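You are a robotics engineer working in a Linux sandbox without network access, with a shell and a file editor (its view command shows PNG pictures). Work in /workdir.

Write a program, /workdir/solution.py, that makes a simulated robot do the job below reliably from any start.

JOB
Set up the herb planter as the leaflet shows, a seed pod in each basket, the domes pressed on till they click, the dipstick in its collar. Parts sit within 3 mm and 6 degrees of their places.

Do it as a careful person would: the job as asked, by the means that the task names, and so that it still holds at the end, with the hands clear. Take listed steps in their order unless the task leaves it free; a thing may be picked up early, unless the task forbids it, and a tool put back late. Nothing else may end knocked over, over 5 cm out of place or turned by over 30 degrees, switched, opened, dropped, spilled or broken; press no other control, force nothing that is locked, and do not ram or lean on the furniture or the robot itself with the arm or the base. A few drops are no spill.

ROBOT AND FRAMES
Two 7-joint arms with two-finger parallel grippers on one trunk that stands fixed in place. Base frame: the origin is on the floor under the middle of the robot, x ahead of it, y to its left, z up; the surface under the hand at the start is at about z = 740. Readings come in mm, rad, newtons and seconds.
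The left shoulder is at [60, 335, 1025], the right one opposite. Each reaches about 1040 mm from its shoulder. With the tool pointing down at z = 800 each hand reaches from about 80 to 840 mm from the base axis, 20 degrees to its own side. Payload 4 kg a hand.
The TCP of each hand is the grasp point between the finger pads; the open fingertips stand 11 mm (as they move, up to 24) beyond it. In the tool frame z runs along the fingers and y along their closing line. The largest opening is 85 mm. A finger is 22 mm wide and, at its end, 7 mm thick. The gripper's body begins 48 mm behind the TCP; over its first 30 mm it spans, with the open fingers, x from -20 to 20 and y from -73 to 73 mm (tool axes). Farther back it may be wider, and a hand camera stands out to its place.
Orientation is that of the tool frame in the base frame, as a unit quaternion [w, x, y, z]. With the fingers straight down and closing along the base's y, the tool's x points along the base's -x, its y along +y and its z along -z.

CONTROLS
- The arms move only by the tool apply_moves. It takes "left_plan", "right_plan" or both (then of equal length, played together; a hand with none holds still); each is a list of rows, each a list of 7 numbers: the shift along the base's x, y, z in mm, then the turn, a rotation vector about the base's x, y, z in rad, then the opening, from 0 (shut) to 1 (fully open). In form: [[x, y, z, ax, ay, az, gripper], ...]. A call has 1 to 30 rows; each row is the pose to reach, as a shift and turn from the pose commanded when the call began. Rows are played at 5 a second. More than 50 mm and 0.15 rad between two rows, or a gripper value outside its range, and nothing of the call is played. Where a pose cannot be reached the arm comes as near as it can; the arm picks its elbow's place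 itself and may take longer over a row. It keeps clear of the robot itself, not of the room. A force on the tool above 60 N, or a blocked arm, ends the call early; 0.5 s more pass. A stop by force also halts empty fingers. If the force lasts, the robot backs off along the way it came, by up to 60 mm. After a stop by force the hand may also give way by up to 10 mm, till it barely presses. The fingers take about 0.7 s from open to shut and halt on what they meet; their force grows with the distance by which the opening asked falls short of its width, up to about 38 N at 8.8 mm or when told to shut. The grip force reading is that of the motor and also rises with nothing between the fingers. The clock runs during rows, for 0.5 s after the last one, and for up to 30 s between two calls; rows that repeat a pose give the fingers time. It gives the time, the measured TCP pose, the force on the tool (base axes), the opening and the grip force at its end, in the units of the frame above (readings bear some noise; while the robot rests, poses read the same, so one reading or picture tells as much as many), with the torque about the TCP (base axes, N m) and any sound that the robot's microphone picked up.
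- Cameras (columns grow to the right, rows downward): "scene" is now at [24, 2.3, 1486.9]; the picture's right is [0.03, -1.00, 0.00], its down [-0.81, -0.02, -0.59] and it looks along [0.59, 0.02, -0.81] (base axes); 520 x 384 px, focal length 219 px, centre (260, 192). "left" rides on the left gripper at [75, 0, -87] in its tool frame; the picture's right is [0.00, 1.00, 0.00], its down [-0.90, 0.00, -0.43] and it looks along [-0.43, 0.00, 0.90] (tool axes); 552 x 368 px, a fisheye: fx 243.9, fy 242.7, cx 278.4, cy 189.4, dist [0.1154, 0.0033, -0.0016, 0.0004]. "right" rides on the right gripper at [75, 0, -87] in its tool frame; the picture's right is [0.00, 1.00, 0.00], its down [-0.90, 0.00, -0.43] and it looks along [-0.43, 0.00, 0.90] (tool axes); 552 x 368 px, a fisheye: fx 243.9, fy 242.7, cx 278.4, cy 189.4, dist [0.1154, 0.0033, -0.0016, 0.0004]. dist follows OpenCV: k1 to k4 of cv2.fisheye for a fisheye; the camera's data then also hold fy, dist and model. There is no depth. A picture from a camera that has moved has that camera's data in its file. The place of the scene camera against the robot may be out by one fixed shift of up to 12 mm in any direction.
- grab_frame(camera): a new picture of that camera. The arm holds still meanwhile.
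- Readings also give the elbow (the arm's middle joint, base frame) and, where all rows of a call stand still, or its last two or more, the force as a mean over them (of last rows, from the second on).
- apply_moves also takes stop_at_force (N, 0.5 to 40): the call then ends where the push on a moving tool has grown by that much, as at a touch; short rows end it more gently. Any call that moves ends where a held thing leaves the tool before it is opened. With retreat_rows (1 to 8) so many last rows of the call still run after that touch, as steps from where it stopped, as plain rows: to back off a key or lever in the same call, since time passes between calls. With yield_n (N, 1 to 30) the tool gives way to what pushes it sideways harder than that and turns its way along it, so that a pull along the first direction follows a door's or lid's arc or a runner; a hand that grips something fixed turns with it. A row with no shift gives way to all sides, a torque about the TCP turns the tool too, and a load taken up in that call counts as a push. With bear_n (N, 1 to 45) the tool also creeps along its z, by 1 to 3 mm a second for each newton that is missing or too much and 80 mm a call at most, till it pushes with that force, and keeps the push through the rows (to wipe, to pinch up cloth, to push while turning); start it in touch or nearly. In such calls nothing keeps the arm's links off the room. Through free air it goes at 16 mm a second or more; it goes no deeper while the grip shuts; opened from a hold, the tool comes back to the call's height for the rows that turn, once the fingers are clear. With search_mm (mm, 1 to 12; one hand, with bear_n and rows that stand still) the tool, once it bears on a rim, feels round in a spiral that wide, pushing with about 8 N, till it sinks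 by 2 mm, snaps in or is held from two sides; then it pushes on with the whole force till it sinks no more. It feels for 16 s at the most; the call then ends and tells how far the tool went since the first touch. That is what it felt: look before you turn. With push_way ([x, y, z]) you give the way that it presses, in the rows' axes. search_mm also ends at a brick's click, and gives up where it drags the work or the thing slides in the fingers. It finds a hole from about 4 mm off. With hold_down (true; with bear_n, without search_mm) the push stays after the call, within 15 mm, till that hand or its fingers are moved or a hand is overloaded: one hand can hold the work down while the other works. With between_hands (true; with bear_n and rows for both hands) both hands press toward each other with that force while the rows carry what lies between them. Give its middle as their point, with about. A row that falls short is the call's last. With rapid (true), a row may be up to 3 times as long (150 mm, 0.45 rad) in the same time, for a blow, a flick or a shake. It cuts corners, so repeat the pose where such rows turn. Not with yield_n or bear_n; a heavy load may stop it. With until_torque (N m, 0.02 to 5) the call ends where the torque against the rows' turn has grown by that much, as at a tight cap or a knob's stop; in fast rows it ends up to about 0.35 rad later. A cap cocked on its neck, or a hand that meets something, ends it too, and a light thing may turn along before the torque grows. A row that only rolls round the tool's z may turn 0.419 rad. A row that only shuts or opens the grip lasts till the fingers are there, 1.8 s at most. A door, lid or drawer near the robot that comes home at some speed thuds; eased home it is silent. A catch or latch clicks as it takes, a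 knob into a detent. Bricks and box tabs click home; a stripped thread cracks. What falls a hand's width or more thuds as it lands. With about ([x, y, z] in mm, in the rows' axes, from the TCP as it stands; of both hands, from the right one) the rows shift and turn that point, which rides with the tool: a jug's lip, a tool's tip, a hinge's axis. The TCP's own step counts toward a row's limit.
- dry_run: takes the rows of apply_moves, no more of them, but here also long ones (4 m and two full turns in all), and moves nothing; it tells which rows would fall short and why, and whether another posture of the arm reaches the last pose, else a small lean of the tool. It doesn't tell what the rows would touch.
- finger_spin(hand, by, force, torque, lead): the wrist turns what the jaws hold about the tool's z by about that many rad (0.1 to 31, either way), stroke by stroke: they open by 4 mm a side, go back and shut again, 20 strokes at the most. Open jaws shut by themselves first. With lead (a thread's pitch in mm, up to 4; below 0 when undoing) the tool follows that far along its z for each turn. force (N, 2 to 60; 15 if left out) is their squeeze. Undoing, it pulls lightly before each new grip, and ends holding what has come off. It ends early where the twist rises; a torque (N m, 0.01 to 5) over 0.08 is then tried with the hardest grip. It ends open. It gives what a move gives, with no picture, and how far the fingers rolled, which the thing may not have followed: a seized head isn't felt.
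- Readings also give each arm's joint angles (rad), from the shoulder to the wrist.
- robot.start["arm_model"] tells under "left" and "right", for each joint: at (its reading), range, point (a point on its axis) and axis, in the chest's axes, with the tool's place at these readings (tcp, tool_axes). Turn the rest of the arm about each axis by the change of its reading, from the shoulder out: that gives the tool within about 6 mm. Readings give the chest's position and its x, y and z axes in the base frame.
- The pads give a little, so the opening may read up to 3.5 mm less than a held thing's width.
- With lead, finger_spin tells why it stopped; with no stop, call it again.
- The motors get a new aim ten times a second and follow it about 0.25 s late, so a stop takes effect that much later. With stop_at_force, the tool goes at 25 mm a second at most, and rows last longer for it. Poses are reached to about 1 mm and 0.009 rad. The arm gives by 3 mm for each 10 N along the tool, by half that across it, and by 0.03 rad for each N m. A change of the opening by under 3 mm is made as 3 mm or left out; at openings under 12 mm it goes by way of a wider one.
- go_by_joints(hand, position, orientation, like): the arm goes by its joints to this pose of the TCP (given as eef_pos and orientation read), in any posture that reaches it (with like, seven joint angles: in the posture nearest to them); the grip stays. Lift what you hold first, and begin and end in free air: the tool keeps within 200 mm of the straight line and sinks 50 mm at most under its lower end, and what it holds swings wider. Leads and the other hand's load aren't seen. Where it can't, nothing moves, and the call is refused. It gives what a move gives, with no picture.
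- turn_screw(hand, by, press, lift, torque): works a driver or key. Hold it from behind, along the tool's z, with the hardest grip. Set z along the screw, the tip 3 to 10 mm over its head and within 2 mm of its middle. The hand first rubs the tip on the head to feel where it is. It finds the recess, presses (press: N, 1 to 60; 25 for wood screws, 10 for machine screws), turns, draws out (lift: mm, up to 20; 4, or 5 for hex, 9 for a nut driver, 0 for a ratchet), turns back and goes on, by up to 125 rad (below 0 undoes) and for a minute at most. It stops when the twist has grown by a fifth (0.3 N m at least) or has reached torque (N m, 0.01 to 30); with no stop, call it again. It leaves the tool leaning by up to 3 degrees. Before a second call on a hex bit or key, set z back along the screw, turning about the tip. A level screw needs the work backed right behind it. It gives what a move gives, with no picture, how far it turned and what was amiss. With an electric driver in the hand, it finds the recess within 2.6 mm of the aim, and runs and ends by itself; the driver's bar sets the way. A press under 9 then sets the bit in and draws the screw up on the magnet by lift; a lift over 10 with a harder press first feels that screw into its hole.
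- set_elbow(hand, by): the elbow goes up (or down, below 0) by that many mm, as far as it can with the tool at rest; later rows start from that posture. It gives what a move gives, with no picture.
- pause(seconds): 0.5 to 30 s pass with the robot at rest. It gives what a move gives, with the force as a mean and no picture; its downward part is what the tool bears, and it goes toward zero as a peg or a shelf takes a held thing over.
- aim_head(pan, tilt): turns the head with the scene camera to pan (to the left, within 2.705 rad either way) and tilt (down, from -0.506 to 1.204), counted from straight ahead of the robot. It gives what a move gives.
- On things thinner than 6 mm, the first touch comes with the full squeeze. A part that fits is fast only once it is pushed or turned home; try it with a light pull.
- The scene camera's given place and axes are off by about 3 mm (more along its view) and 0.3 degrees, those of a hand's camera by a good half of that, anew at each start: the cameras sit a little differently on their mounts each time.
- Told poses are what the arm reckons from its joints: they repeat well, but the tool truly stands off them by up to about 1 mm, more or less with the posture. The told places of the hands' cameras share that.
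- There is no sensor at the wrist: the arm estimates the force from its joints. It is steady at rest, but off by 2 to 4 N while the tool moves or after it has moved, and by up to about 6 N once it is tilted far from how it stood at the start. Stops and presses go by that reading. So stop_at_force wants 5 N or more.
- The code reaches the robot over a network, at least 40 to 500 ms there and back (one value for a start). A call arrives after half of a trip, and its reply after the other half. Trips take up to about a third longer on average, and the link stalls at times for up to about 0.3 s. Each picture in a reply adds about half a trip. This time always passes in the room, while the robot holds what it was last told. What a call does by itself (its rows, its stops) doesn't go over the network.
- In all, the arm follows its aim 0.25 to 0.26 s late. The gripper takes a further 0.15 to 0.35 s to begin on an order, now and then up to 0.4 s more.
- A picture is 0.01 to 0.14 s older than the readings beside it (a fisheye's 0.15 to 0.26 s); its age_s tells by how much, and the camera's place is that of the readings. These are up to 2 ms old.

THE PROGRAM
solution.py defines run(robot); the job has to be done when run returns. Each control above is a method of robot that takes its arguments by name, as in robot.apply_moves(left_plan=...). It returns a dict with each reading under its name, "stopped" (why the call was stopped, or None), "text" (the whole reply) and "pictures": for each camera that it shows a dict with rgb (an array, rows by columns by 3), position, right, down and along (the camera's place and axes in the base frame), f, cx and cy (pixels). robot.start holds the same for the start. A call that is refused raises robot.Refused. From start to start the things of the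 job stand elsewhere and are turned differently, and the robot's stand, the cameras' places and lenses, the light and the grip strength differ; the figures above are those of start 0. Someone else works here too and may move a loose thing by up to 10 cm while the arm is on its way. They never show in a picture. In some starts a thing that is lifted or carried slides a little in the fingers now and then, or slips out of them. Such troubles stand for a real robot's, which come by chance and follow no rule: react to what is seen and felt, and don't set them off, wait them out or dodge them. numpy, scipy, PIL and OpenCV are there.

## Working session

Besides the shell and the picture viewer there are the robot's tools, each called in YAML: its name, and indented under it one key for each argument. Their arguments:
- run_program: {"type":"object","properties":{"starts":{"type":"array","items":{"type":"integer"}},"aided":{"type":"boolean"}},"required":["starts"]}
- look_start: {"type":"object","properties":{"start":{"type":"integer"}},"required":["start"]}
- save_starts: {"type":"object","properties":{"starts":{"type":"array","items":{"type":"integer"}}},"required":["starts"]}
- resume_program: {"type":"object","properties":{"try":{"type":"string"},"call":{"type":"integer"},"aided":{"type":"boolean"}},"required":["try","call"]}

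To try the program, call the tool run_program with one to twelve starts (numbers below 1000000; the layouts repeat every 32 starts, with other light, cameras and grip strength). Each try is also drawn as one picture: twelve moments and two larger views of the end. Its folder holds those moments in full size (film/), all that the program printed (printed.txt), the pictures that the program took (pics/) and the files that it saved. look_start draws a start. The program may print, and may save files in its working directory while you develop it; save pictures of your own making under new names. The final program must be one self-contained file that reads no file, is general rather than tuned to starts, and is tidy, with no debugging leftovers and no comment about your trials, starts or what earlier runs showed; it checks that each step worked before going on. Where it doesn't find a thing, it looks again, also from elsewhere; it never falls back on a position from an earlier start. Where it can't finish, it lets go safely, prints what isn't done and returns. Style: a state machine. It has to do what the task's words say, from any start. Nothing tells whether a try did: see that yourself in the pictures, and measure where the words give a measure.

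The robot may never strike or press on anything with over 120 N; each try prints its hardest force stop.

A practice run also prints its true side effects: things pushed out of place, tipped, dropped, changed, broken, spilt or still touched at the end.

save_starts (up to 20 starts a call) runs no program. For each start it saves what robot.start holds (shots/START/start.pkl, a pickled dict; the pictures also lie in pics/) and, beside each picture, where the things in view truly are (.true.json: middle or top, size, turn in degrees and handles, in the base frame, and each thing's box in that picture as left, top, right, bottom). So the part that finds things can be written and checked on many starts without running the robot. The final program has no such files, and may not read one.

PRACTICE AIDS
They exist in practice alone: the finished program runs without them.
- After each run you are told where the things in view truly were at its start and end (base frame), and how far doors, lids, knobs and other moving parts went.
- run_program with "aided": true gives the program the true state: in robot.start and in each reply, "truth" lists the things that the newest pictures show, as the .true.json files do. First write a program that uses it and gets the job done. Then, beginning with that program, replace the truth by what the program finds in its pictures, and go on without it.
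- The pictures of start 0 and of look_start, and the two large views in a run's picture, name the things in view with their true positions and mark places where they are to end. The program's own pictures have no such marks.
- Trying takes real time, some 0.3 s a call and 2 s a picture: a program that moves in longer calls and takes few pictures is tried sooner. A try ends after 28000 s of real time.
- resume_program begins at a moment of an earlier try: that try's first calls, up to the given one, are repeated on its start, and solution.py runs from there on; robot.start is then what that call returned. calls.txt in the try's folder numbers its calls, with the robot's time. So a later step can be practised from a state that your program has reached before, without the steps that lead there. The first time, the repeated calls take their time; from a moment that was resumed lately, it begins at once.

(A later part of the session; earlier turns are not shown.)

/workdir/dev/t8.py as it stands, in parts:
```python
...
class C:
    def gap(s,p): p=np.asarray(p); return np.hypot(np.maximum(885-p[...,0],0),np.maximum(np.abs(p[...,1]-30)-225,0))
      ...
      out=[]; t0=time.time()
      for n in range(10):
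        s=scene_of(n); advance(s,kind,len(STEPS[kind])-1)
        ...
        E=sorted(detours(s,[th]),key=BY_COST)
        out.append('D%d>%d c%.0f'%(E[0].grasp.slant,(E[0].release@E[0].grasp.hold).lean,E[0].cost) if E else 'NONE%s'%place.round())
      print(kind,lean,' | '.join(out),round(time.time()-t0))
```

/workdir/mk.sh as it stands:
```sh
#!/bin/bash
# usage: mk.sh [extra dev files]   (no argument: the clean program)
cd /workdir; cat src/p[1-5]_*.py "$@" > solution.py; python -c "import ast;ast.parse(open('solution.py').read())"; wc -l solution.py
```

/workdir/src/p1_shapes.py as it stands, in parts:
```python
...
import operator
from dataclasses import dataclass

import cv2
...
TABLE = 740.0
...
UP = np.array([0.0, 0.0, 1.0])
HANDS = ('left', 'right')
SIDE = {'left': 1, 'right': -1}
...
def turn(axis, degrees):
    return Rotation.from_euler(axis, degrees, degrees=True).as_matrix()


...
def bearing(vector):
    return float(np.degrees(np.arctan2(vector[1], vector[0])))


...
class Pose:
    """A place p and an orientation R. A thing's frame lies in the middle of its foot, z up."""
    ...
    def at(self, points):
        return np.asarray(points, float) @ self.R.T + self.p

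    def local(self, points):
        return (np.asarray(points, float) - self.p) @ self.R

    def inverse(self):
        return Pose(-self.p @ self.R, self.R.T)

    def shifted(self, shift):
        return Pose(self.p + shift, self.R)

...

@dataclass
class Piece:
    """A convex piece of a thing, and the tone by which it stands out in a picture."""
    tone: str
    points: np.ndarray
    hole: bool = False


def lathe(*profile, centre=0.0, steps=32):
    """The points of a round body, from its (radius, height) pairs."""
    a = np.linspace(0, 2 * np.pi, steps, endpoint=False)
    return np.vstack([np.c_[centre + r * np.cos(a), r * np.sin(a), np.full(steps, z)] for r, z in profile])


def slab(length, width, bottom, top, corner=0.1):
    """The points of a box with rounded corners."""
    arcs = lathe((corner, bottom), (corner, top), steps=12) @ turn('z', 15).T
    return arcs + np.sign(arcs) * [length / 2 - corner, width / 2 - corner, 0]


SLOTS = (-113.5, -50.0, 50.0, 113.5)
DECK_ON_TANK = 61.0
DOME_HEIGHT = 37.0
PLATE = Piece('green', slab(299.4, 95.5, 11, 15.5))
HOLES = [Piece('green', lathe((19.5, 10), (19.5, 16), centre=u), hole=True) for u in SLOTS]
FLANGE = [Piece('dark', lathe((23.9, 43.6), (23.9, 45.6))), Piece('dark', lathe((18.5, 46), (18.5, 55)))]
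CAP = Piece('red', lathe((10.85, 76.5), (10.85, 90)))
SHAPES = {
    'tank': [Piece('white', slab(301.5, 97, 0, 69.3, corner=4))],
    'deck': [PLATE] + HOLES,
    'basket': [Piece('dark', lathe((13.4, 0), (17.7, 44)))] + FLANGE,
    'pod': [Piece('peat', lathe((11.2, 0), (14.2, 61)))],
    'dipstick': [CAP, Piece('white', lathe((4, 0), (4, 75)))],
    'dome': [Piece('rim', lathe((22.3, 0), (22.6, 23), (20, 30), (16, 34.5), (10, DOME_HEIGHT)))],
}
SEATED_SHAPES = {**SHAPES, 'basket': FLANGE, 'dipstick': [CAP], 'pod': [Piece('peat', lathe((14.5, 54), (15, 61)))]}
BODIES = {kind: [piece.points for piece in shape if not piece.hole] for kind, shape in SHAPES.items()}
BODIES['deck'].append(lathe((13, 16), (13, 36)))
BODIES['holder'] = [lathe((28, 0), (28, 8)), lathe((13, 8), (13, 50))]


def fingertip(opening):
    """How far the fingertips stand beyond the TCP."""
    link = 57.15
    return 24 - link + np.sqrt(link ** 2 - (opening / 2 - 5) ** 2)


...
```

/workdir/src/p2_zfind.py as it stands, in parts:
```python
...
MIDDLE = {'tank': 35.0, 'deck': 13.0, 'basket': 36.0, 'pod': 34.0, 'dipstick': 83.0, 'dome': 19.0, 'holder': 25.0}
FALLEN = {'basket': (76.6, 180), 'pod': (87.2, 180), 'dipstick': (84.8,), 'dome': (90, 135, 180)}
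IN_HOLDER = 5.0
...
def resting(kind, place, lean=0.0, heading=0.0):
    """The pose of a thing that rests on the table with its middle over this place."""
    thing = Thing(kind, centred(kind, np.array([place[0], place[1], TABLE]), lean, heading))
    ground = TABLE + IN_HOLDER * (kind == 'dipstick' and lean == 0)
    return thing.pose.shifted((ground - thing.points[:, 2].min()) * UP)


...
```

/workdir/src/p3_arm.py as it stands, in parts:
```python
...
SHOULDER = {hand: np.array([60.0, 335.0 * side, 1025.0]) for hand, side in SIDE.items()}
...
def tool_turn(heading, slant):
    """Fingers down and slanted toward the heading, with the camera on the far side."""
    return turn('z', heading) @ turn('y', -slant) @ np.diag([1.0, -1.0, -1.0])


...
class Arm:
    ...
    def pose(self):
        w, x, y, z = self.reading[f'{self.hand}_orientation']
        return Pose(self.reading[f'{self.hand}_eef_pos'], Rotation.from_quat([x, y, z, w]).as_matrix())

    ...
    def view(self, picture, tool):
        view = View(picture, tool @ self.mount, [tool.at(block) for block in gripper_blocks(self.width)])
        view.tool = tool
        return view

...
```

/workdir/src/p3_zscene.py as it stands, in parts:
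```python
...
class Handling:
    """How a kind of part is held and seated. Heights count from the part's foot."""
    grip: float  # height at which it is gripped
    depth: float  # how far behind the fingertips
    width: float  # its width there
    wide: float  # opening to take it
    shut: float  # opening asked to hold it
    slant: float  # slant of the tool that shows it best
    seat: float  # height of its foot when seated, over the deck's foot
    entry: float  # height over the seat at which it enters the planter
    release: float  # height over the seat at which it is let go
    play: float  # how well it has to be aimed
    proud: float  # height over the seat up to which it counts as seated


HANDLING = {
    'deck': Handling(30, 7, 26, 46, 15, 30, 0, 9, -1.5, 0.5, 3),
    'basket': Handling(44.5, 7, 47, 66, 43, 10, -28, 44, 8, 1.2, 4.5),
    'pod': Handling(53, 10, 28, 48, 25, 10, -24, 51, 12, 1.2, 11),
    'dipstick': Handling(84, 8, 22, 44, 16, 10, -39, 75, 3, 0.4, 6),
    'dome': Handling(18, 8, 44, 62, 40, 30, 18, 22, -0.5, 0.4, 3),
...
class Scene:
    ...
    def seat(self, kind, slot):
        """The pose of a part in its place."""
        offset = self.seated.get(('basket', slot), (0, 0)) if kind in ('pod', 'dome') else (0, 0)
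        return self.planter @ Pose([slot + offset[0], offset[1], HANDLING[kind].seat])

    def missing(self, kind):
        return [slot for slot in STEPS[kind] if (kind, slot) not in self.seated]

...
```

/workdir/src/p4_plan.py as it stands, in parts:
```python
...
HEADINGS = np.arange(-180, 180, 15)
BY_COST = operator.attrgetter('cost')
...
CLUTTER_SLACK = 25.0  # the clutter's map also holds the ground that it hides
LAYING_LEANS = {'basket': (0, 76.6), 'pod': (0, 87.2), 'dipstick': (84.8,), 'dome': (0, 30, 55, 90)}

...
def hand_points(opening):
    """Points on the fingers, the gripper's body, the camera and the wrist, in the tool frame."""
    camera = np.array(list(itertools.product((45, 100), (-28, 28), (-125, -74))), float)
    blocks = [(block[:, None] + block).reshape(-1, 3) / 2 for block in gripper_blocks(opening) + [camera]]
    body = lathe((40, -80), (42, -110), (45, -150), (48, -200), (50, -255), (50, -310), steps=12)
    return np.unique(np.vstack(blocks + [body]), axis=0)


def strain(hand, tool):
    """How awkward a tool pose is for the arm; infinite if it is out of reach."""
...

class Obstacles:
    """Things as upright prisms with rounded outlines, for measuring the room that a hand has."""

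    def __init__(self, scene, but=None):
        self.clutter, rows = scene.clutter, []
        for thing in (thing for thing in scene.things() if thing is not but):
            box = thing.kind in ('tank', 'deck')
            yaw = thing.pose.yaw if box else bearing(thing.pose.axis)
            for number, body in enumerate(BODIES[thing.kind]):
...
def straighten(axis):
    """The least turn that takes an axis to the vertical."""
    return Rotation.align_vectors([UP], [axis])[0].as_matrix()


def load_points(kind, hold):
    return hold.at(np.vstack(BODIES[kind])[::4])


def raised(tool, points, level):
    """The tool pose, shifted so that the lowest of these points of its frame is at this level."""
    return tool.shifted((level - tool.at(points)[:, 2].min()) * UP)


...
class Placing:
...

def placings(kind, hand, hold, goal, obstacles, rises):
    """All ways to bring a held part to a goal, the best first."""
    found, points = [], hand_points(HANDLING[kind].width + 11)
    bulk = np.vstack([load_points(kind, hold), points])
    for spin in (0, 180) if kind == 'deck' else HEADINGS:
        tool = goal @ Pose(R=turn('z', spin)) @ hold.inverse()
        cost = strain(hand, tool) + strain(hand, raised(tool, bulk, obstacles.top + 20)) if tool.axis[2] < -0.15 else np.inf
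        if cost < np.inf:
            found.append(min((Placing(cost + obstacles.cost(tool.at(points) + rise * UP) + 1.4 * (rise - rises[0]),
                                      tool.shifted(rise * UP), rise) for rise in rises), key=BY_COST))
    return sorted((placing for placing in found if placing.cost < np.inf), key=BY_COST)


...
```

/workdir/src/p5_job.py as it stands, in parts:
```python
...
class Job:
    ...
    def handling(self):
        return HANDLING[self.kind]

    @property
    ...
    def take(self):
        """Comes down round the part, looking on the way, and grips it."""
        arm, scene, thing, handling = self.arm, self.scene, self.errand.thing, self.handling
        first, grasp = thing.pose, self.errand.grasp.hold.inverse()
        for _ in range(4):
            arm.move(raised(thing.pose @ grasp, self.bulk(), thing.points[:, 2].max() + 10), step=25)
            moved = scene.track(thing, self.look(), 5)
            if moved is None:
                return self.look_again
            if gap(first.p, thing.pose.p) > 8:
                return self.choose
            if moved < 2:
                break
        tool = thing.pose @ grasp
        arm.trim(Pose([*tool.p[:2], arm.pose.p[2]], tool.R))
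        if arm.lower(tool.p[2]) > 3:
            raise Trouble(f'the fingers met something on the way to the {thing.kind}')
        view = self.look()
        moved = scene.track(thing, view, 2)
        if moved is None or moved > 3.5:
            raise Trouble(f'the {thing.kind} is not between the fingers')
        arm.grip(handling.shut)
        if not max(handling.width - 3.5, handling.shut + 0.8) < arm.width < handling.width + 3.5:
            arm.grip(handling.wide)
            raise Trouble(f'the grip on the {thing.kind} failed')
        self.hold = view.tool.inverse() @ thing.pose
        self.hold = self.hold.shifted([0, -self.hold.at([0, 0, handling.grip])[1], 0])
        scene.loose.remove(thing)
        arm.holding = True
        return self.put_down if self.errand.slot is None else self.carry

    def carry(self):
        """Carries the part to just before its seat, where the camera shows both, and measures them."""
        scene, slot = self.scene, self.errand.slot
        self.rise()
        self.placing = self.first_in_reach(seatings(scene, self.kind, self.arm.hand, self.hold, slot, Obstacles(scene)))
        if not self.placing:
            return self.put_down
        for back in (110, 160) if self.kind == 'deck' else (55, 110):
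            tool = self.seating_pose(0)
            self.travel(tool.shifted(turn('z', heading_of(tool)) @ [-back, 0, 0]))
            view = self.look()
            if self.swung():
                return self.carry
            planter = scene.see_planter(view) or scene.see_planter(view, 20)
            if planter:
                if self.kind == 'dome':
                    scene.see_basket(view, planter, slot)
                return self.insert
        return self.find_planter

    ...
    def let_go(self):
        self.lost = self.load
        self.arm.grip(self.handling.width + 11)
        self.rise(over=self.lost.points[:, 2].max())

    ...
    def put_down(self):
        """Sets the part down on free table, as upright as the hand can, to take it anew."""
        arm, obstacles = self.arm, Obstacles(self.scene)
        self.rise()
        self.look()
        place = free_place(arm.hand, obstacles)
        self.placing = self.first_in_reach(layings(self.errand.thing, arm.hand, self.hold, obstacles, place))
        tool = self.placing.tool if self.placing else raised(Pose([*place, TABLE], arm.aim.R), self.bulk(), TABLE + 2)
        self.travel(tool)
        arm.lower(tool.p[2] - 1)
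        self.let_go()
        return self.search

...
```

```bash
cd /workdir && python3 - <<'EOF'
p='/workdir/src/p4_plan.py'; s=open(p).read()
old=s[s.index("@dataclass\nclass Grasp:"):s.index("@dataclass\nclass Placing:")]
new='''@dataclass
class Grasp:
    cost: float
    hand: str
    tool: Pose
    hold: Pose  # the part in the tool frame
    handling: Handling
    slant: float  # angle between the fingers and the part's axis


def ways_to_grip(thing, endwise):
    """Handlings of a part, each with an orientation of the tool and its slant."""
    handling, axis = HANDLING[thing.kind], thing.pose.axis
    frame = straighten(axis).T
    if thing.kind == 'deck':
        ways = itertools.product((thing.pose.yaw - 90, thing.pose.yaw + 90), (30, 20, 40))
    elif thing.upright:
        ways = itertools.product(HEADINGS, (0, 10, 20, 30, 40))
    else:
        ways = itertools.product(bearing(axis) + HEADINGS, range(-180, 180, 10))
    for heading, slant in ways:
        yield handling, frame @ tool_turn(heading, slant), slant
    if endwise and thing.kind in LENGTH and 60 < thing.pose.lean < 120:
        length = LENGTH[thing.kind]
        handling = replace(handling, grip=length / 2, width=length, wide=length + 16, shut=length - 4)
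        frame = Rotation.align_vectors([axis], [[axis[0], axis[1], 0]])[0].as_matrix()
        for side, slant in itertools.product((-90, 90), range(-40, 51, 10)):
            yield handling, frame @ tool_turn(bearing(axis) + side, slant), slant


def grasps(thing, obstacles, endwise=False):
    """All ways to take a part where it is, the best first."""
    found = []
    for usual, R, slant in ways_to_grip(thing, endwise):
        if R[2, 2] > -0.45 or abs(R[2, 1]) > 0.5:
            continue
        tool = Pose(thing.pose.at([0, 0, usual.grip]) - R[:, 2] * (fingertip(usual.width) - usual.depth), R)
        tool = tool.shifted(np.clip(TABLE + 2.5 - tool.at(hand_points(usual.width))[:, 2].min(), 0, 5) * UP)
        hold = tool.inverse() @ thing.pose
        load = load_points(thing.kind, hold)
        if np.any((load[:, 2] < -40) & (np.abs(load[:, 0]) < 36)):
            continue
        high = raised(tool, np.vstack([load, hand_points(usual.wide)]), obstacles.top + 20)
        strains = {hand: strain(hand, tool) + strain(hand, high) for hand in HANDS}
        for handling, extra in ((usual, 0), (replace(usual, wide=usual.width + 8), 8)) if min(strains.values()) < np.inf else ():
            cost = (obstacles.cost(tool.at(np.vstack([hand_points(handling.wide), hand_points(handling.width)]))) + extra
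                    + abs(slant - handling.slant) / (3 if handling.slant == 30 else 10) + 10 * abs(R[2, 1]))
            found += [Grasp(cost + strains[hand], hand, tool, hold, handling, slant) for hand in HANDS]
            if cost < 8:
                break
    return sorted((grasp for grasp in found if grasp.cost < np.inf), key=BY_COST)


'''
s=s.replace(old,new)
s=s.replace("LAYING_LEANS =","LENGTH = {'basket': 55, 'pod': 64, 'dome': 37}\nLAYING_LEANS =")
old=s[s.index("def placings("):]
new='''def placings(kind, grasp, goal, obstacles, rises):
    """All ways to bring a held part to a goal, the best first."""
    found, points = [], hand_points(grasp.handling.loose)
    bulk = np.vstack([load_points(kind, grasp.hold), points])
    for spin in (0, 180) if kind == 'deck' else HEADINGS:
        tool = goal @ Pose(R=turn('z', spin)) @ grasp.hold.inverse()
        cost = strain(grasp.hand, tool) + strain(grasp.hand, raised(tool, bulk, obstacles.top + 20))
        if cost < np.inf and tool.axis[2] < -0.15:
            found.append(min((Placing(cost + obstacles.cost(tool.at(points) + rise * UP) + 1.4 * (rise - rises[0]),
                                      tool.shifted(rise * UP), rise) for rise in rises), key=BY_COST))
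    return sorted((placing for placing in found if placing.cost < np.inf), key=BY_COST)


def seatings(scene, kind, grasp, slot, obstacles):
    """All ways to bring a held part into a seat, the best first."""
    least = HANDLING[kind].release
    rises = [least + extra for extra in ((0,) if least < 0 else (0, 4, 8))]
    return placings(kind, grasp, scene.seat(kind, slot), obstacles, rises)


def free_place(hand, obstacles):
    """The most open place of the table in easy reach of a hand."""
    def cost(place):
        room = np.delete(obstacles.room(np.array([[*place, TABLE]])), 1).min()
        return max(0, 130 - room) + gap(place, (560, 280 * SIDE[hand])) / 8
    return min(itertools.product(range(400, 721, 32), SIDE[hand] * np.arange(0, 480, 32)), key=cost)


def layings(thing, grasp, obstacles, place):
    """All ways to set a held part down at a place, so that it is easy to take again; the best first."""
    if thing.kind == 'deck':
        return placings('deck', grasp, thing.pose, obstacles, [0])
    found, toward = [], bearing(SHOULDER[grasp.hand][:2] - place)
    for lean in LAYING_LEANS[thing.kind]:
        for swing in (0, -30, 30, -60, 60) if lean else (0,):
            for placing in placings(thing.kind, grasp, resting(thing.kind, place, lean, toward + swing), obstacles, (0, 3, 6)):
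                placing.cost += lean / 5 + abs(swing) / 30
                found.append(placing)
    return sorted(found, key=BY_COST)


@dataclass
class Errand:
    """One part's way from where it is to its seat or, with no slot, to a better pose on the table."""
    cost: float
    thing: Thing
    grasp: Grasp
    slot: float
    release: Pose


def errands(scene, things):
    """The ways to seat one of these parts straight from where it is."""
    found = []
    for thing in things:
        obstacles, options = Obstacles(scene, but=thing), {}
        for grasp in grasps(thing, obstacles):
            for slot in scene.missing(thing.kind) if -50 <= grasp.slant <= 80 else ():
                key = grasp.hand, grasp.slant, slot
                if key not in options:
                    options[key] = seatings(scene, thing.kind, grasp, slot, obstacles)[:2]
                found += [Errand(grasp.cost + placing.cost + gap(grasp.tool.p, placing.tool.p) / 100, thing, grasp, slot, placing.tool)
                          for placing in options[key]]
    return found


def detours(scene, things):
    """The ways to move one of these parts to a better pose on the table."""
    found = []
    for thing in things:
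        obstacles, options = Obstacles(scene, but=thing), {}
        places = {hand: free_place(hand, obstacles) for hand in HANDS}
        for grasp in grasps(thing, obstacles, endwise=True):
            key = grasp.hand, grasp.slant, grasp.handling.width
            if key not in options:
                options[key] = layings(thing, grasp, obstacles, places[grasp.hand])[:2]
            found += [Errand(grasp.cost + placing.cost, thing, grasp, None, placing.tool) for placing in options[key]]
    return found
'''
s=s.replace(old,new)
open(p,'w').write(s)
p='/workdir/src/p1_shapes.py'; s=open(p).read()
s=s.replace("import dataclass\n","import dataclass, replace\n"); open(p,'w').write(s)
p='/workdir/src/p3_zscene.py'; s=open(p).read()
s=s.replace("""counts as seated

""","""counts as seated

    @property
    def loose(self):
        \"\"\"The opening that lets it go.\"\"\"
        return self.width + 11

""",1); open(p,'w').write(s)
p='/workdir/src/p5_job.py'; s=open(p).read()
s=s.replace("return HANDLING[self.kind]\n","return self.errand.grasp.handling\n\n    @property\n    def grasp(self):\n        \"\"\"The errand's grasp, with the part as it now sits in the fingers.\"\"\"\n        return replace(self.errand.grasp, hold=self.hold)\n")
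s=s.replace("seatings(scene, self.kind, self.arm.hand, self.hold, slot,","seatings(scene, self.kind, self.grasp, slot,")
s=s.replace("layings(self.errand.thing, arm.hand, self.hold, obstacles","layings(self.errand.thing, self.grasp, obstacles")
s=s.replace("self.handling.width + 11","self.handling.loose")
open(p,'w').write(s)
EOF
./mk.sh dev/harness.py dev/drops.py; cd dev && sed -i "s/out.append('D%d>%d c%.0f'%(E\[0\].grasp.slant,/out.append('D%s%d>%d c%.0f'%('e'*(E[0].grasp.handling.width!=HANDLING[kind].width),E[0].grasp.slant,/; s/'NONE%s'%place.round()/'NONE%s g%.0f'%(place.round(),footprint_gap(s.planter,th.points).min())/; s/range(10)/range(16)/" t8.py && python3 t8.py
```

```text
1688 solution.py
basket 76.6 60 c28 | 80 c43 | 30 c28 | -20 c22 | 70 c40 | 30 c41 | -20 c22 | 60 c37 | 60 c24 | -40 c25 | -20 c20 | 40 c23 | 40 c24 | -20 c30 | D80>0 c8 | 60 c26 3
basket 180 D-120>76 c29 | D-120>76 c30 | D150>76 c40 | D-120>76 c30 | D-120>76 c29 | NONE[457. 425.] g156 | NONE[713. -18.] g35 | D-120>76 c31 | D-120>76 c33 | D-120>76 c31 | D-120>76 c35 | D-120>76 c34 | NONE[531. -63.] g30 | D-120>76 c30 | D140>76 c50 | D-120>76 c30 10
pod 87.2 -30 c18 | 80 c26 | 70 c24 | 80 c33 | 50 c20 | De10>87 c27 | 80 c35 | 40 c20 | 80 c42 | -30 c17 | De20>87 c23 | -30 c20 | 80 c24 | 80 c28 | -30 c21 | -40 c28 2
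pod 180 NONE[ 599. -370.] g279 | NONE[ 617. -444.] g222 | NONE[772.  81.] g115 | NONE[471. 155.] g62 | NONE[427.  -0.] g155 | NONE[ 467. -101.] g43 | NONE[ 676. -371.] g131 | NONE[732. -25.] g71 | NONE[691. 374.] g166 | NONE[ 428. -387.] g229 | NONE[641.  -3.] g6 | NONE[ 656. -164.] g107 | NONE[435.  71.] g143 | NONE[707. -10.] g142 | NONE[470. 417.] g217 | NONE[583. 282.] g94 7
dipstick 84.8 80 c22 | 80 c33 | -40 c21 | 60 c18 | 60 c20 | D-110>84 c61 | 80 c21 | 80 c22 | 80 c24 | 80 c35 | 80 c37 | 80 c35 | D-80>84 c30 | 80 c30 | D100>84 c34 | 70 c20 2
dome 90 40 c17 | D-80>29 c73 | 40 c17 | -30 c34 | 50 c39 | 50 c37 | -30 c31 | 40 c17 | De10>55 c23 | 40 c20 | 60 c28 | 50 c27 | 40 c13 | De30>55 c20 | 50 c34 | D-90>54 c64 4
dome 135 D100>54 c40 | D110>54 c48 | D90>30 c32 | D90>30 c32 | D90>29 c33 | D100>29 c43 | D90>29 c32 | D90>29 c37 | D90>29 c38 | D90>29 c32 | D100>29 c41 | D100>55 c46 | D100>29 c38 | D90>30 c35 | D100>29 c41 | D120>55 c50 21
dome 180 D130>89 c59 | D130>89 c59 | D130>89 c61 | D130>54 c53 | D130>89 c60 | D130>90 c59 | D130>89 c58 | D130>89 c57 | D130>90 c60 | D130>89 c59 | D130>89 c59 | D130>89 c59 | D130>89 c64 | D130>89 c59 | D130>89 c58 | D130>89 c60 17
```

```bash
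cd /workdir && python3 - <<'EOF'
p='/workdir/src/p4_plan.py'; s=open(p).read()
s=s.replace('''class Obstacles:''','''def squint(R):
    """The cost of a flat view from the hand's camera, which also brings the camera close to the table."""
    dip = np.degrees(np.arcsin(-R[2] @ [-0.43, 0, 0.9]))
    return max(0, 50 - dip) / 3 if dip > 29 else np.inf


class Obstacles:''')
s=s.replace("if R[2, 2] > -0.45 or abs(R[2, 1]) > 0.5:","if R[2, 2] > -0.45 or abs(R[2, 1]) > 0.5 or squint(R) == np.inf:")
s=s.replace("+ 10 * abs(R[2, 1]))","+ 10 * abs(R[2, 1]) + squint(R))")
s=s.replace("raised(tool, bulk, obstacles.top + 20))\n        if cost < np.inf and tool.axis[2] < -0.15:","raised(tool, bulk, obstacles.top + 20)) + squint(tool.R)\n        if cost < np.inf and tool.axis[2] < -0.15:")
s=s.replace("if -50 <= grasp.slant <= 80 else","if -30 <= grasp.slant <= 70 else")
open(p,'w').write(s)
p='/workdir/src/p5_job.py'; s=open(p).read()
s=s.replace('''        self.hold = view.tool.inverse() @ thing.pose
        self.hold = self.hold.shifted([0, -self.hold.at([0, 0, handling.grip])[1], 0])
''','''        gripped = view.tool.local(thing.pose.at([0, 0, handling.grip])) * [1, 0, 1]  # the pads centre and square it
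        self.hold = Pose(gripped - grasp.hold.axis * handling.grip, grasp.hold.R)
''').replace("first, grasp = thing.pose, self.errand.grasp.hold.inverse()","first, grasp = thing.pose, self.errand.grasp").replace("thing.pose @ grasp,","thing.pose @ grasp.hold.inverse(),").replace("tool = thing.pose @ grasp\n","tool = thing.pose @ grasp.hold.inverse()\n")
open(p,'w').write(s)
p='/workdir/src/p2_zfind.py'; s=open(p).read()
s=s.replace("'pod': (87.2, 180)","'pod': (87.2,)")
open(p,'w').write(s)
EOF
./mk.sh dev/harness.py dev/drops.py; cd dev && python3 t8.py
```

```text
1694 solution.py
basket 76.6 60 c29 | D80>0 c20 | 60 c36 | -20 c25 | 70 c36 | -30 c48 | -20 c24 | 60 c39 | 60 c27 | 60 c44 | -20 c21 | 60 c27 | 60 c29 | -20 c32 | 70 c44 | 60 c26 2
basket 180 D150>76 c58 | D150>76 c50 | D150>76 c49 | D150>76 c59 | D150>76 c47 | NONE[457. 425.] g156 | NONE[713. -18.] g35 | D150>76 c51 | D150>76 c52 | D150>76 c60 | D150>76 c80 | D150>76 c58 | NONE[531. -63.] g30 | D150>76 c46 | D150>76 c66 | D150>76 c61 8
pod 87.2 -30 c24 | 70 c29 | 70 c26 | De10>87 c23 | 70 c25 | De10>87 c27 | De10>87 c22 | -30 c24 | De10>87 c21 | -30 c24 | De20>87 c23 | -30 c25 | D80>0 c17 | D80>0 c18 | -30 c27 | -30 c40 4
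dipstick 84.8 60 c33 | 60 c23 | -30 c17 | -30 c19 | -30 c18 | D-100>84 c32 | -30 c20 | 70 c32 | 60 c23 | -30 c18 | 60 c23 | -30 c20 | 70 c25 | -30 c18 | D-60>84 c29 | 60 c21 2
dome 90 De30>54 c17 | -30 c39 | De30>55 c15 | De30>55 c15 | De30>55 c17 | De30>54 c16 | -30 c39 | 70 c52 | -30 c39 | -30 c39 | 60 c31 | 70 c53 | D90>30 c40 | -30 c47 | 70 c27 | -30 c38 12
dome 135 D130>89 c68 | D100>29 c49 | D-80>54 c54 | D110>54 c48 | D-80>55 c55 | D100>29 c46 | NONE[700.  51.] g17 | D100>29 c48 | NONE[672. 131.] g6 | D100>29 c48 | D100>29 c45 | D110>55 c47 | D100>29 c49 | D120>54 c54 | D-110>89 c72 | D100>29 c45 15
dome 180 D150>89 c71 | D150>89 c72 | D150>89 c75 | D150>89 c70 | D150>90 c72 | D150>89 c75 | D150>90 c73 | D-120>90 c75 | D150>89 c74 | D-120>90 c75 | D150>90 c72 | D-120>89 c75 | D-120>89 c75 | D150>90 c74 | D150>90 c75 | NONE[738. 118.] g33 12
```

```bash
cd /workdir && sed -i 's/if cost < np.inf and tool.axis\[2\] < -0.15:/if cost < np.inf and tool.axis[2] < -0.15 and abs(tool.R[2, 1]) < 0.3:/' src/p4_plan.py && ./mk.sh dev/harness.py dev/drops.py
```

```text
1694 solution.py
```

run_program:
  starts: [32,34,35,37,40,41]
  aided: true

```text
start 32: the program ran to its end; ended at 592 s after 490 calls; force stops 0; side effects: none; picture: runs/011_start32/film.png
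truly, at the start (base frame, mm): planter tank middle [477.0, 11.0, 775.0], turned -16.0 degrees; planter deck middle [702.0, 62.0, 758.0], turned -89.0 degrees; net basket middle [481.0, 336.0, 767.0], turned -178.0 degrees; peat seed pod middle [514.0, 213.0, 772.0], turned -106.0 degrees; net basket middle [545.0, 147.0, 767.0], turned 8.0 degrees; peat seed pod middle [782.0, 442.0, 772.0], turned -66.0 degrees; net basket middle [538.0, -252.0, 767.0], turned 34.0 degrees; peat seed pod middle [796.0, -59.0, 772.0], turned 113.0 degrees; net basket middle [843.0, -232.0, 767.0], turned 56.0 degrees; peat seed pod middle [709.0, -399.0, 772.0], turned -139.0 degrees; water dipstick middle [562.0, -343.0, 790.0], turned -68.0 degrees; seedling dome middle [737.0, 269.0, 758.0], turned 55.0 degrees; seedling dome middle [788.0, 357.0, 758.0], turned -148.0 degrees; seedling dome middle [458.0, -178.0, 758.0], turned -110.0 degrees; seedling dome middle [628.0, -229.0, 758.0], turned -139.0 degrees; dipstick holder middle [562.0, -343.0, 765.0], turned -68.0 degrees
truly, at the end (base frame, mm): planter tank middle [478.0, 11.0, 775.0], turned -16.0 degrees; planter deck middle [478.0, 10.0, 819.0], turned 163.0 degrees; net basket middle [412.0, 129.0, 760.0], turned 169.0 degrees; peat seed pod middle [514.0, 213.0, 772.0], turned -106.0 degrees; net basket middle [588.0, -22.0, 800.0], turned 12.0 degrees; peat seed pod middle [782.0, 442.0, 772.0], turned -66.0 degrees; net basket middle [369.0, 43.0, 800.0], turned 65.0 degrees; peat seed pod middle [796.0, -59.0, 772.0], turned 113.0 degrees; net basket middle [526.0, -3.0, 800.0], turned 28.0 degrees; peat seed pod middle [709.0, -399.0, 772.0], turned -139.0 degrees; water dipstick middle [562.0, -343.0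, 790.0], turned -68.0 degrees; seedling dome middle [737.0, 269.0, 758.0], turned 55.0 degrees; seedling dome middle [458.0, -178.0, 758.0], turned -110.0 degrees; seedling dome middle [628.0, -229.0, 758.0], turned -139.0 degrees; dipstick holder middle [562.0, -343.0, 765.0], turned -68.0 degrees
Setback: on purpose basket
Setback: on purpose basket
Setback: the basket is not between the fingers
Setback: the basket is not between the fingers
Setback: the basket is not between the fingers
Setback: the basket is not between the fingers
Setback: the basket is not between the fingers
Setback: the basket is not between the fingers
Setback: the basket is not between the fingers
Setback: the basket is not between the fingers
Setback: the basket is not between the fingers
Not done: 1 x basket not seated, 4 x pod not seated, 1 x dipstick not seated, 4 x dome not seated

start 34: the program ran to its end; ended at 1285 s after 1178 calls; force stops 0; side effects: none; picture: runs/011_start34/film.png
truly, at the start (base frame, mm): planter tank middle [595.0, 100.0, 775.0], turned -90.0 degrees; planter deck middle [728.0, 75.0, 758.0], turned 91.0 degrees; net basket middle [734.0, 293.0, 767.0], turned 98.0 degrees; peat seed pod middle [497.0, 99.0, 772.0], turned 0.0 degrees; net basket middle [519.0, 381.0, 767.0], turned -99.0 degrees; peat seed pod middle [550.0, 309.0, 772.0], turned 179.0 degrees; net basket middle [434.0, -2.0, 767.0], turned 146.0 degrees; peat seed pod middle [704.0, -329.0, 772.0], turned -105.0 degrees; net basket middle [471.0, -161.0, 767.0], turned 42.0 degrees; peat seed pod middle [821.0, -142.0, 772.0], turned -44.0 degrees; water dipstick middle [724.0, -152.0, 790.0], turned -74.0 degrees; seedling dome middle [616.0, 442.0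, 758.0], turned 44.0 degrees; seedling dome middle [724.0, 525.0, 758.0], turned -56.0 degrees; seedling dome middle [443.0, -262.0, 758.0], turned 136.0 degrees; seedling dome middle [629.0, -207.0, 758.0], turned -95.0 degrees; dipstick holder middle [724.0, -152.0, 765.0], turned -74.0 degrees
truly, at the end (base frame, mm): planter tank middle [595.0, 100.0, 775.0], turned -90.0 degrees; planter deck middle [596.0, 101.0, 819.0], turned 90.0 degrees; net basket middle [596.0, 215.0, 800.0], turned 83.0 degrees; peat seed pod middle [595.0, 150.0, 809.0], turned -5.0 degrees; net basket middle [596.0, 151.0, 800.0], turned 139.0 degrees; peat seed pod middle [596.0, 216.0, 809.0], turned 153.0 degrees; net basket middle [595.0, -13.0, 800.0], turned 116.0 degrees; peat seed pod middle [595.0, -15.0, 809.0], turned -75.0 degrees; net basket middle [596.0, 50.0, 800.0], turned 53.0 degrees; peat seed pod middle [596.0, 49.0, 809.0], turned -29.0 degrees; water dipstick middle [596.0, 101.0, 807.0], turned -150.0 degrees; seedling dome middle [596.0, 151.0, 837.0], turned 125.0 degrees; seedling dome middle [596.0, 215.0, 837.0], turned -58.0 degrees; seedling dome middle [595.0, -13.0, 837.0], turned 122.0 degrees; seedling dome middle [596.0, 50.0, 837.0], turned -42.0 degrees
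Setback: on purpose basket
Setback: on purpose basket
Setback: on purpose pod
Setback: the part slipped out of the fingers
Setback: on purpose dipstick
Setback: on purpose dome
Setback: on purpose dome
Setback: the part slipped out of the fingers
Setback: the part slipped out of the fingers
The planter is set up.

start 35: the program ran to its end; ended at 1381 s after 1297 calls; force stops 0; side effects: none; picture: runs/011_start35/film.png
truly, at the start (base frame, mm): planter tank middle [595.0, 0.0, 775.0], turned -90.0 degrees; planter deck middle [750.0, 22.0, 758.0], turned 101.0 degrees; net basket middle [465.0, -12.0, 767.0], turned 102.0 degrees; peat seed pod middle [718.0, 369.0, 772.0], turned -28.0 degrees; net basket middle [474.0, 168.0, 767.0], turned -172.0 degrees; peat seed pod middle [427.0, 54.0, 772.0], turned -40.0 degrees; net basket middle [410.0, -306.0, 767.0], turned 120.0 degrees; peat seed pod middle [835.0, -211.0, 772.0], turned -115.0 degrees; net basket middle [827.0, -408.0, 767.0], turned -5.0 degrees; peat seed pod middle [514.0, -209.0, 772.0], turned -168.0 degrees; water dipstick middle [586.0, -275.0, 790.0], turned -115.0 degrees; seedling dome middle [783.0, 375.0, 758.0], turned -99.0 degrees; seedling dome middle [729.0, 238.0, 758.0], turned -179.0 degrees; seedling dome middle [743.0, -184.0, 758.0], turned -137.0 degrees; seedling dome middle [721.0, -292.0, 758.0], turned -129.0 degrees
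truly, at the end (base frame, mm): planter tank middle [592.0, 0.0, 775.0], turned -90.0 degrees; planter deck middle [593.0, 0.0, 819.0], turned 90.0 degrees; net basket middle [594.0, -50.0, 800.0], turned 132.0 degrees; peat seed pod middle [591.0, 115.0, 809.0], turned -49.0 degrees; net basket middle [592.0, 114.0, 800.0], turned 175.0 degrees; peat seed pod middle [592.0, 49.0, 809.0], turned -23.0 degrees; net basket middle [591.0, 50.0, 800.0], turned -160.0 degrees; peat seed pod middle [595.0, -50.0, 809.0], turned -90.0 degrees; net basket middle [593.0, -113.0, 800.0], turned 47.0 degrees; peat seed pod middle [594.0, -113.0, 809.0], turned -146.0 degrees; water dipstick middle [593.0, 1.0, 807.0], turned 163.0 degrees; seedling dome middle [592.0, 114.0, 837.0], turned -132.0 degrees; seedling dome middle [547.0, 260.0, 759.0], turned 59.0 degrees; seedling dome middle [591.0, 50.0, 837.0], turned -14.0 degrees; seedling dome middle [593.0, -113.0, 837.0], turned -117.0 degrees; dipstick holder middle [586.0, -275.0, 765.0], turned -115.0 degrees
Setback: on purpose deck
Setback: on purpose basket
Setback: on purpose basket
Setback: the part slipped out of the fingers
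Setback: the part slipped out of the fingers
Setback: on purpose pod
Setback: on purpose dipstick
Setback: on purpose dome
Setback: on purpose dome
Not done: 1 x dome not seated

start 37: the program ran to its end; ended at 775 s after 633 calls; force stops 0; side effects: hp gauge on the floor; picture: runs/011_start37/film.png
truly, at the start (base frame, mm): planter tank middle [519.0, 101.0, 775.0], turned -109.0 degrees; planter deck middle [713.0, 50.0, 758.0], turned 75.0 degrees; net basket middle [768.0, 332.0, 767.0], turned -54.0 degrees; peat seed pod middle [569.0, 310.0, 772.0], turned 95.0 degrees; net basket middle [682.0, 309.0, 767.0], turned -79.0 degrees; peat seed pod middle [654.0, 513.0, 772.0], turned -65.0 degrees; net basket middle [450.0, -207.0, 767.0], turned -158.0 degrees; peat seed pod middle [519.0, -112.0, 772.0], turned -13.0 degrees; net basket middle [709.0, -224.0, 767.0], turned 120.0 degrees; peat seed pod middle [829.0, -236.0, 772.0], turned -113.0 degrees; water dipstick middle [644.0, -323.0, 790.0], turned -77.0 degrees; seedling dome middle [731.0, 449.0, 758.0], turned -166.0 degrees; seedling dome middle [462.0, 369.0, 758.0], turned 157.0 degrees; seedling dome middle [766.0, -315.0, 758.0], turned 8.0 degrees; seedling dome middle [624.0, -187.0, 758.0], turned -2.0 degrees
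truly, at the end (base frame, mm): planter tank middle [519.0, 101.0, 775.0], turned -109.0 degrees; planter deck middle [519.0, 100.0, 819.0], turned 71.0 degrees; net basket middle [536.0, 147.0, 800.0], turned -114.0 degrees; peat seed pod middle [556.0, 209.0, 809.0], turned 71.0 degrees; net basket middle [556.0, 208.0, 800.0], turned -99.0 degrees; peat seed pod middle [534.0, 147.0, 809.0], turned -109.0 degrees; net basket middle [483.0, -8.0, 800.0], turned -140.0 degrees; peat seed pod middle [482.0, -7.0, 809.0], turned -1.0 degrees; net basket middle [501.0, 53.0, 800.0], turned 145.0 degrees; peat seed pod middle [502.0, 51.0, 809.0], turned -61.0 degrees; seedling dome middle [731.0, 449.0, 758.0], turned -166.0 degrees; seedling dome middle [462.0, 369.0, 758.0], turned 157.0 degrees; seedling dome middle [766.0, -315.0, 758.0], turned 8.0 degrees; seedling dome middle [624.0, -187.0, 758.0], turned -2.0 degrees; dipstick holder middle [644.0, -323.0, 765.0], turned -77.0 degrees
Setback: on purpose deck
Setback: on purpose basket
Setback: on purpose basket
Setback: on purpose pod
Setback: on purpose dipstick
A dipstick is not to be found.
Not done: 1 x dipstick not seated, 4 x dome not seated

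start 40: the program ran to its end; ended at 492 s after 414 calls; force stops 0; side effects: none; picture: runs/011_start40/film.png
truly, at the start (base frame, mm): planter tank middle [601.0, 48.0, 775.0], turned -86.0 degrees; planter deck middle [730.0, 50.0, 758.0], turned -90.0 degrees; net basket middle [491.0, 347.0, 767.0], turned -163.0 degrees; peat seed pod middle [756.0, 242.0, 772.0], turned 100.0 degrees; net basket middle [737.0, 326.0, 767.0], turned 8.0 degrees; peat seed pod middle [436.0, 151.0, 772.0], turned 68.0 degrees; net basket middle [493.0, -175.0, 767.0], turned 170.0 degrees; peat seed pod middle [811.0, 96.0, 772.0], turned -84.0 degrees; net basket middle [540.0, -290.0, 767.0], turned 163.0 degrees; peat seed pod middle [528.0, -408.0, 772.0], turned 132.0 degrees; water dipstick middle [740.0, -332.0, 790.0], turned -79.0 degrees; seedling dome middle [645.0, 412.0, 758.0], turned 19.0 degrees; seedling dome middle [625.0, 256.0, 758.0], turned -144.0 degrees; seedling dome middle [702.0, -196.0, 758.0], turned -35.0 degrees; seedling dome middle [620.0, -191.0, 758.0], turned 146.0 degrees; dipstick holder middle [740.0, -332.0, 765.0], turned -79.0 degrees
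truly, at the end (base frame, mm): planter tank middle [601.0, 48.0, 775.0], turned -86.0 degrees; planter deck middle [601.0, 48.0, 819.0], turned -86.0 degrees; net basket middle [598.0, 98.0, 800.0], turned -170.0 degrees; peat seed pod middle [593.0, 162.0, 809.0], turned 75.0 degrees; net basket middle [604.0, -1.0, 800.0], turned -22.0 degrees; peat seed pod middle [531.0, 120.0, 772.0], turned 57.0 degrees; net basket middle [608.0, -66.0, 800.0], turned 174.0 degrees; peat seed pod middle [598.0, 96.0, 809.0], turned -156.0 degrees; net basket middle [593.0, 161.0, 800.0], turned 45.0 degrees; peat seed pod middle [609.0, -66.0, 809.0], turned 166.0 degrees; water dipstick middle [740.0, -332.0, 790.0], turned -79.0 degrees; seedling dome middle [645.0, 412.0, 758.0], turned 19.0 degrees; seedling dome middle [625.0, 256.0, 758.0], turned -144.0 degrees; seedling dome middle [702.0, -196.0, 758.0], turned -35.0 degrees; seedling dome middle [621.0, -190.0, 758.0], turned 146.0 degrees; dipstick holder middle [740.0, -332.0, 765.0], turned -79.0 degrees
Setback: on purpose basket
Setback: on purpose basket
Setback: on purpose pod
No pod can be taken where it is.
Not done: 1 x pod not seated, 1 x dipstick not seated, 4 x dome not seated

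start 41: the program ran to its end; ended at 1214 s after 1087 calls; force stops 0; side effects: none; picture: runs/011_start41/film.png
truly, at the start (base frame, mm): planter tank middle [489.0, -43.0, 775.0], turned -155.0 degrees; planter deck middle [746.0, 23.0, 758.0], turned -87.0 degrees; net basket middle [670.0, 374.0, 767.0], turned -61.0 degrees; peat seed pod middle [461.0, 267.0, 772.0], turned 134.0 degrees; net basket middle [631.0, 143.0, 767.0], turned -163.0 degrees; peat seed pod middle [670.0, 209.0, 772.0], turned -24.0 degrees; net basket middle [485.0, -315.0, 767.0], turned -5.0 degrees; peat seed pod middle [683.0, -194.0, 772.0], turned -122.0 degrees; net basket middle [585.0, -506.0, 767.0], turned -93.0 degrees; peat seed pod middle [891.0, -328.0, 772.0], turned -83.0 degrees; water dipstick middle [740.0, -337.0, 790.0], turned -77.0 degrees; seedling dome middle [751.0, 248.0, 758.0], turned -144.0 degrees; seedling dome middle [767.0, 374.0, 758.0], turned 133.0 degrees; seedling dome middle [473.0, -201.0, 758.0], turned -136.0 degrees; seedling dome middle [827.0, -420.0, 758.0], turned 70.0 degrees
truly, at the end (base frame, mm): planter tank middle [489.0, -43.0, 775.0], turned -155.0 degrees; planter deck middle [490.0, -44.0, 819.0], turned -154.0 degrees; net basket middle [535.0, -23.0, 800.0], turned -144.0 degrees; peat seed pod middle [389.0, -93.0, 809.0], turned 91.0 degrees; net basket middle [593.0, 5.0, 800.0], turned -153.0 degrees; peat seed pod middle [592.0, 5.0, 809.0], turned -147.0 degrees; net basket middle [388.0, -93.0, 800.0], turned 18.0 degrees; peat seed pod middle [535.0, -24.0, 809.0], turned -100.0 degrees; net basket middle [446.0, -65.0, 800.0], turned -53.0 degrees; peat seed pod middle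 [446.0, -65.0, 809.0], turned -30.0 degrees; water dipstick middle [490.0, -44.0, 807.0], turned 103.0 degrees; seedling dome middle [535.0, -23.0, 837.0], turned 100.0 degrees; seedling dome middle [388.0, -93.0, 837.0], turned 54.0 degrees; seedling dome middle [433.0, -175.0, 759.0], turned 147.0 degrees; seedling dome middle [593.0, 5.0, 837.0], turned 108.0 degrees; dipstick holder middle [740.0, -337.0, 765.0], turned -77.0 degrees
Setback: on purpose deck
Setback: on purpose basket
Setback: on purpose basket
Setback: on purpose pod
Setback: on purpose dipstick
Setback: on purpose dome
Setback: on purpose dome
Not done: 1 x dome not seated
```

```bash
cd /workdir && ls && ls runs | tail -20 && wc -l src/*.py
```

```text
dev
mk.sh
pics
runs
shots
solution.py
src
start0
tab.py
008_start1
008_start11
008_start12
008_start15
008_start35
008_start6
009_start1
009_start11
010_start1
010_start11
010_start12
010_start14
010_start4
010_start7
011_start32
011_start34
011_start35
011_start37
011_start40
011_start41
  146 src/p1_shapes.py
  189 src/p2_vision.py
  211 src/p2_zfind.py
  173 src/p3_arm.py
  196 src/p3_zscene.py
  233 src/p4_plan.py
  445 src/p5_job.py
 1593 total
```

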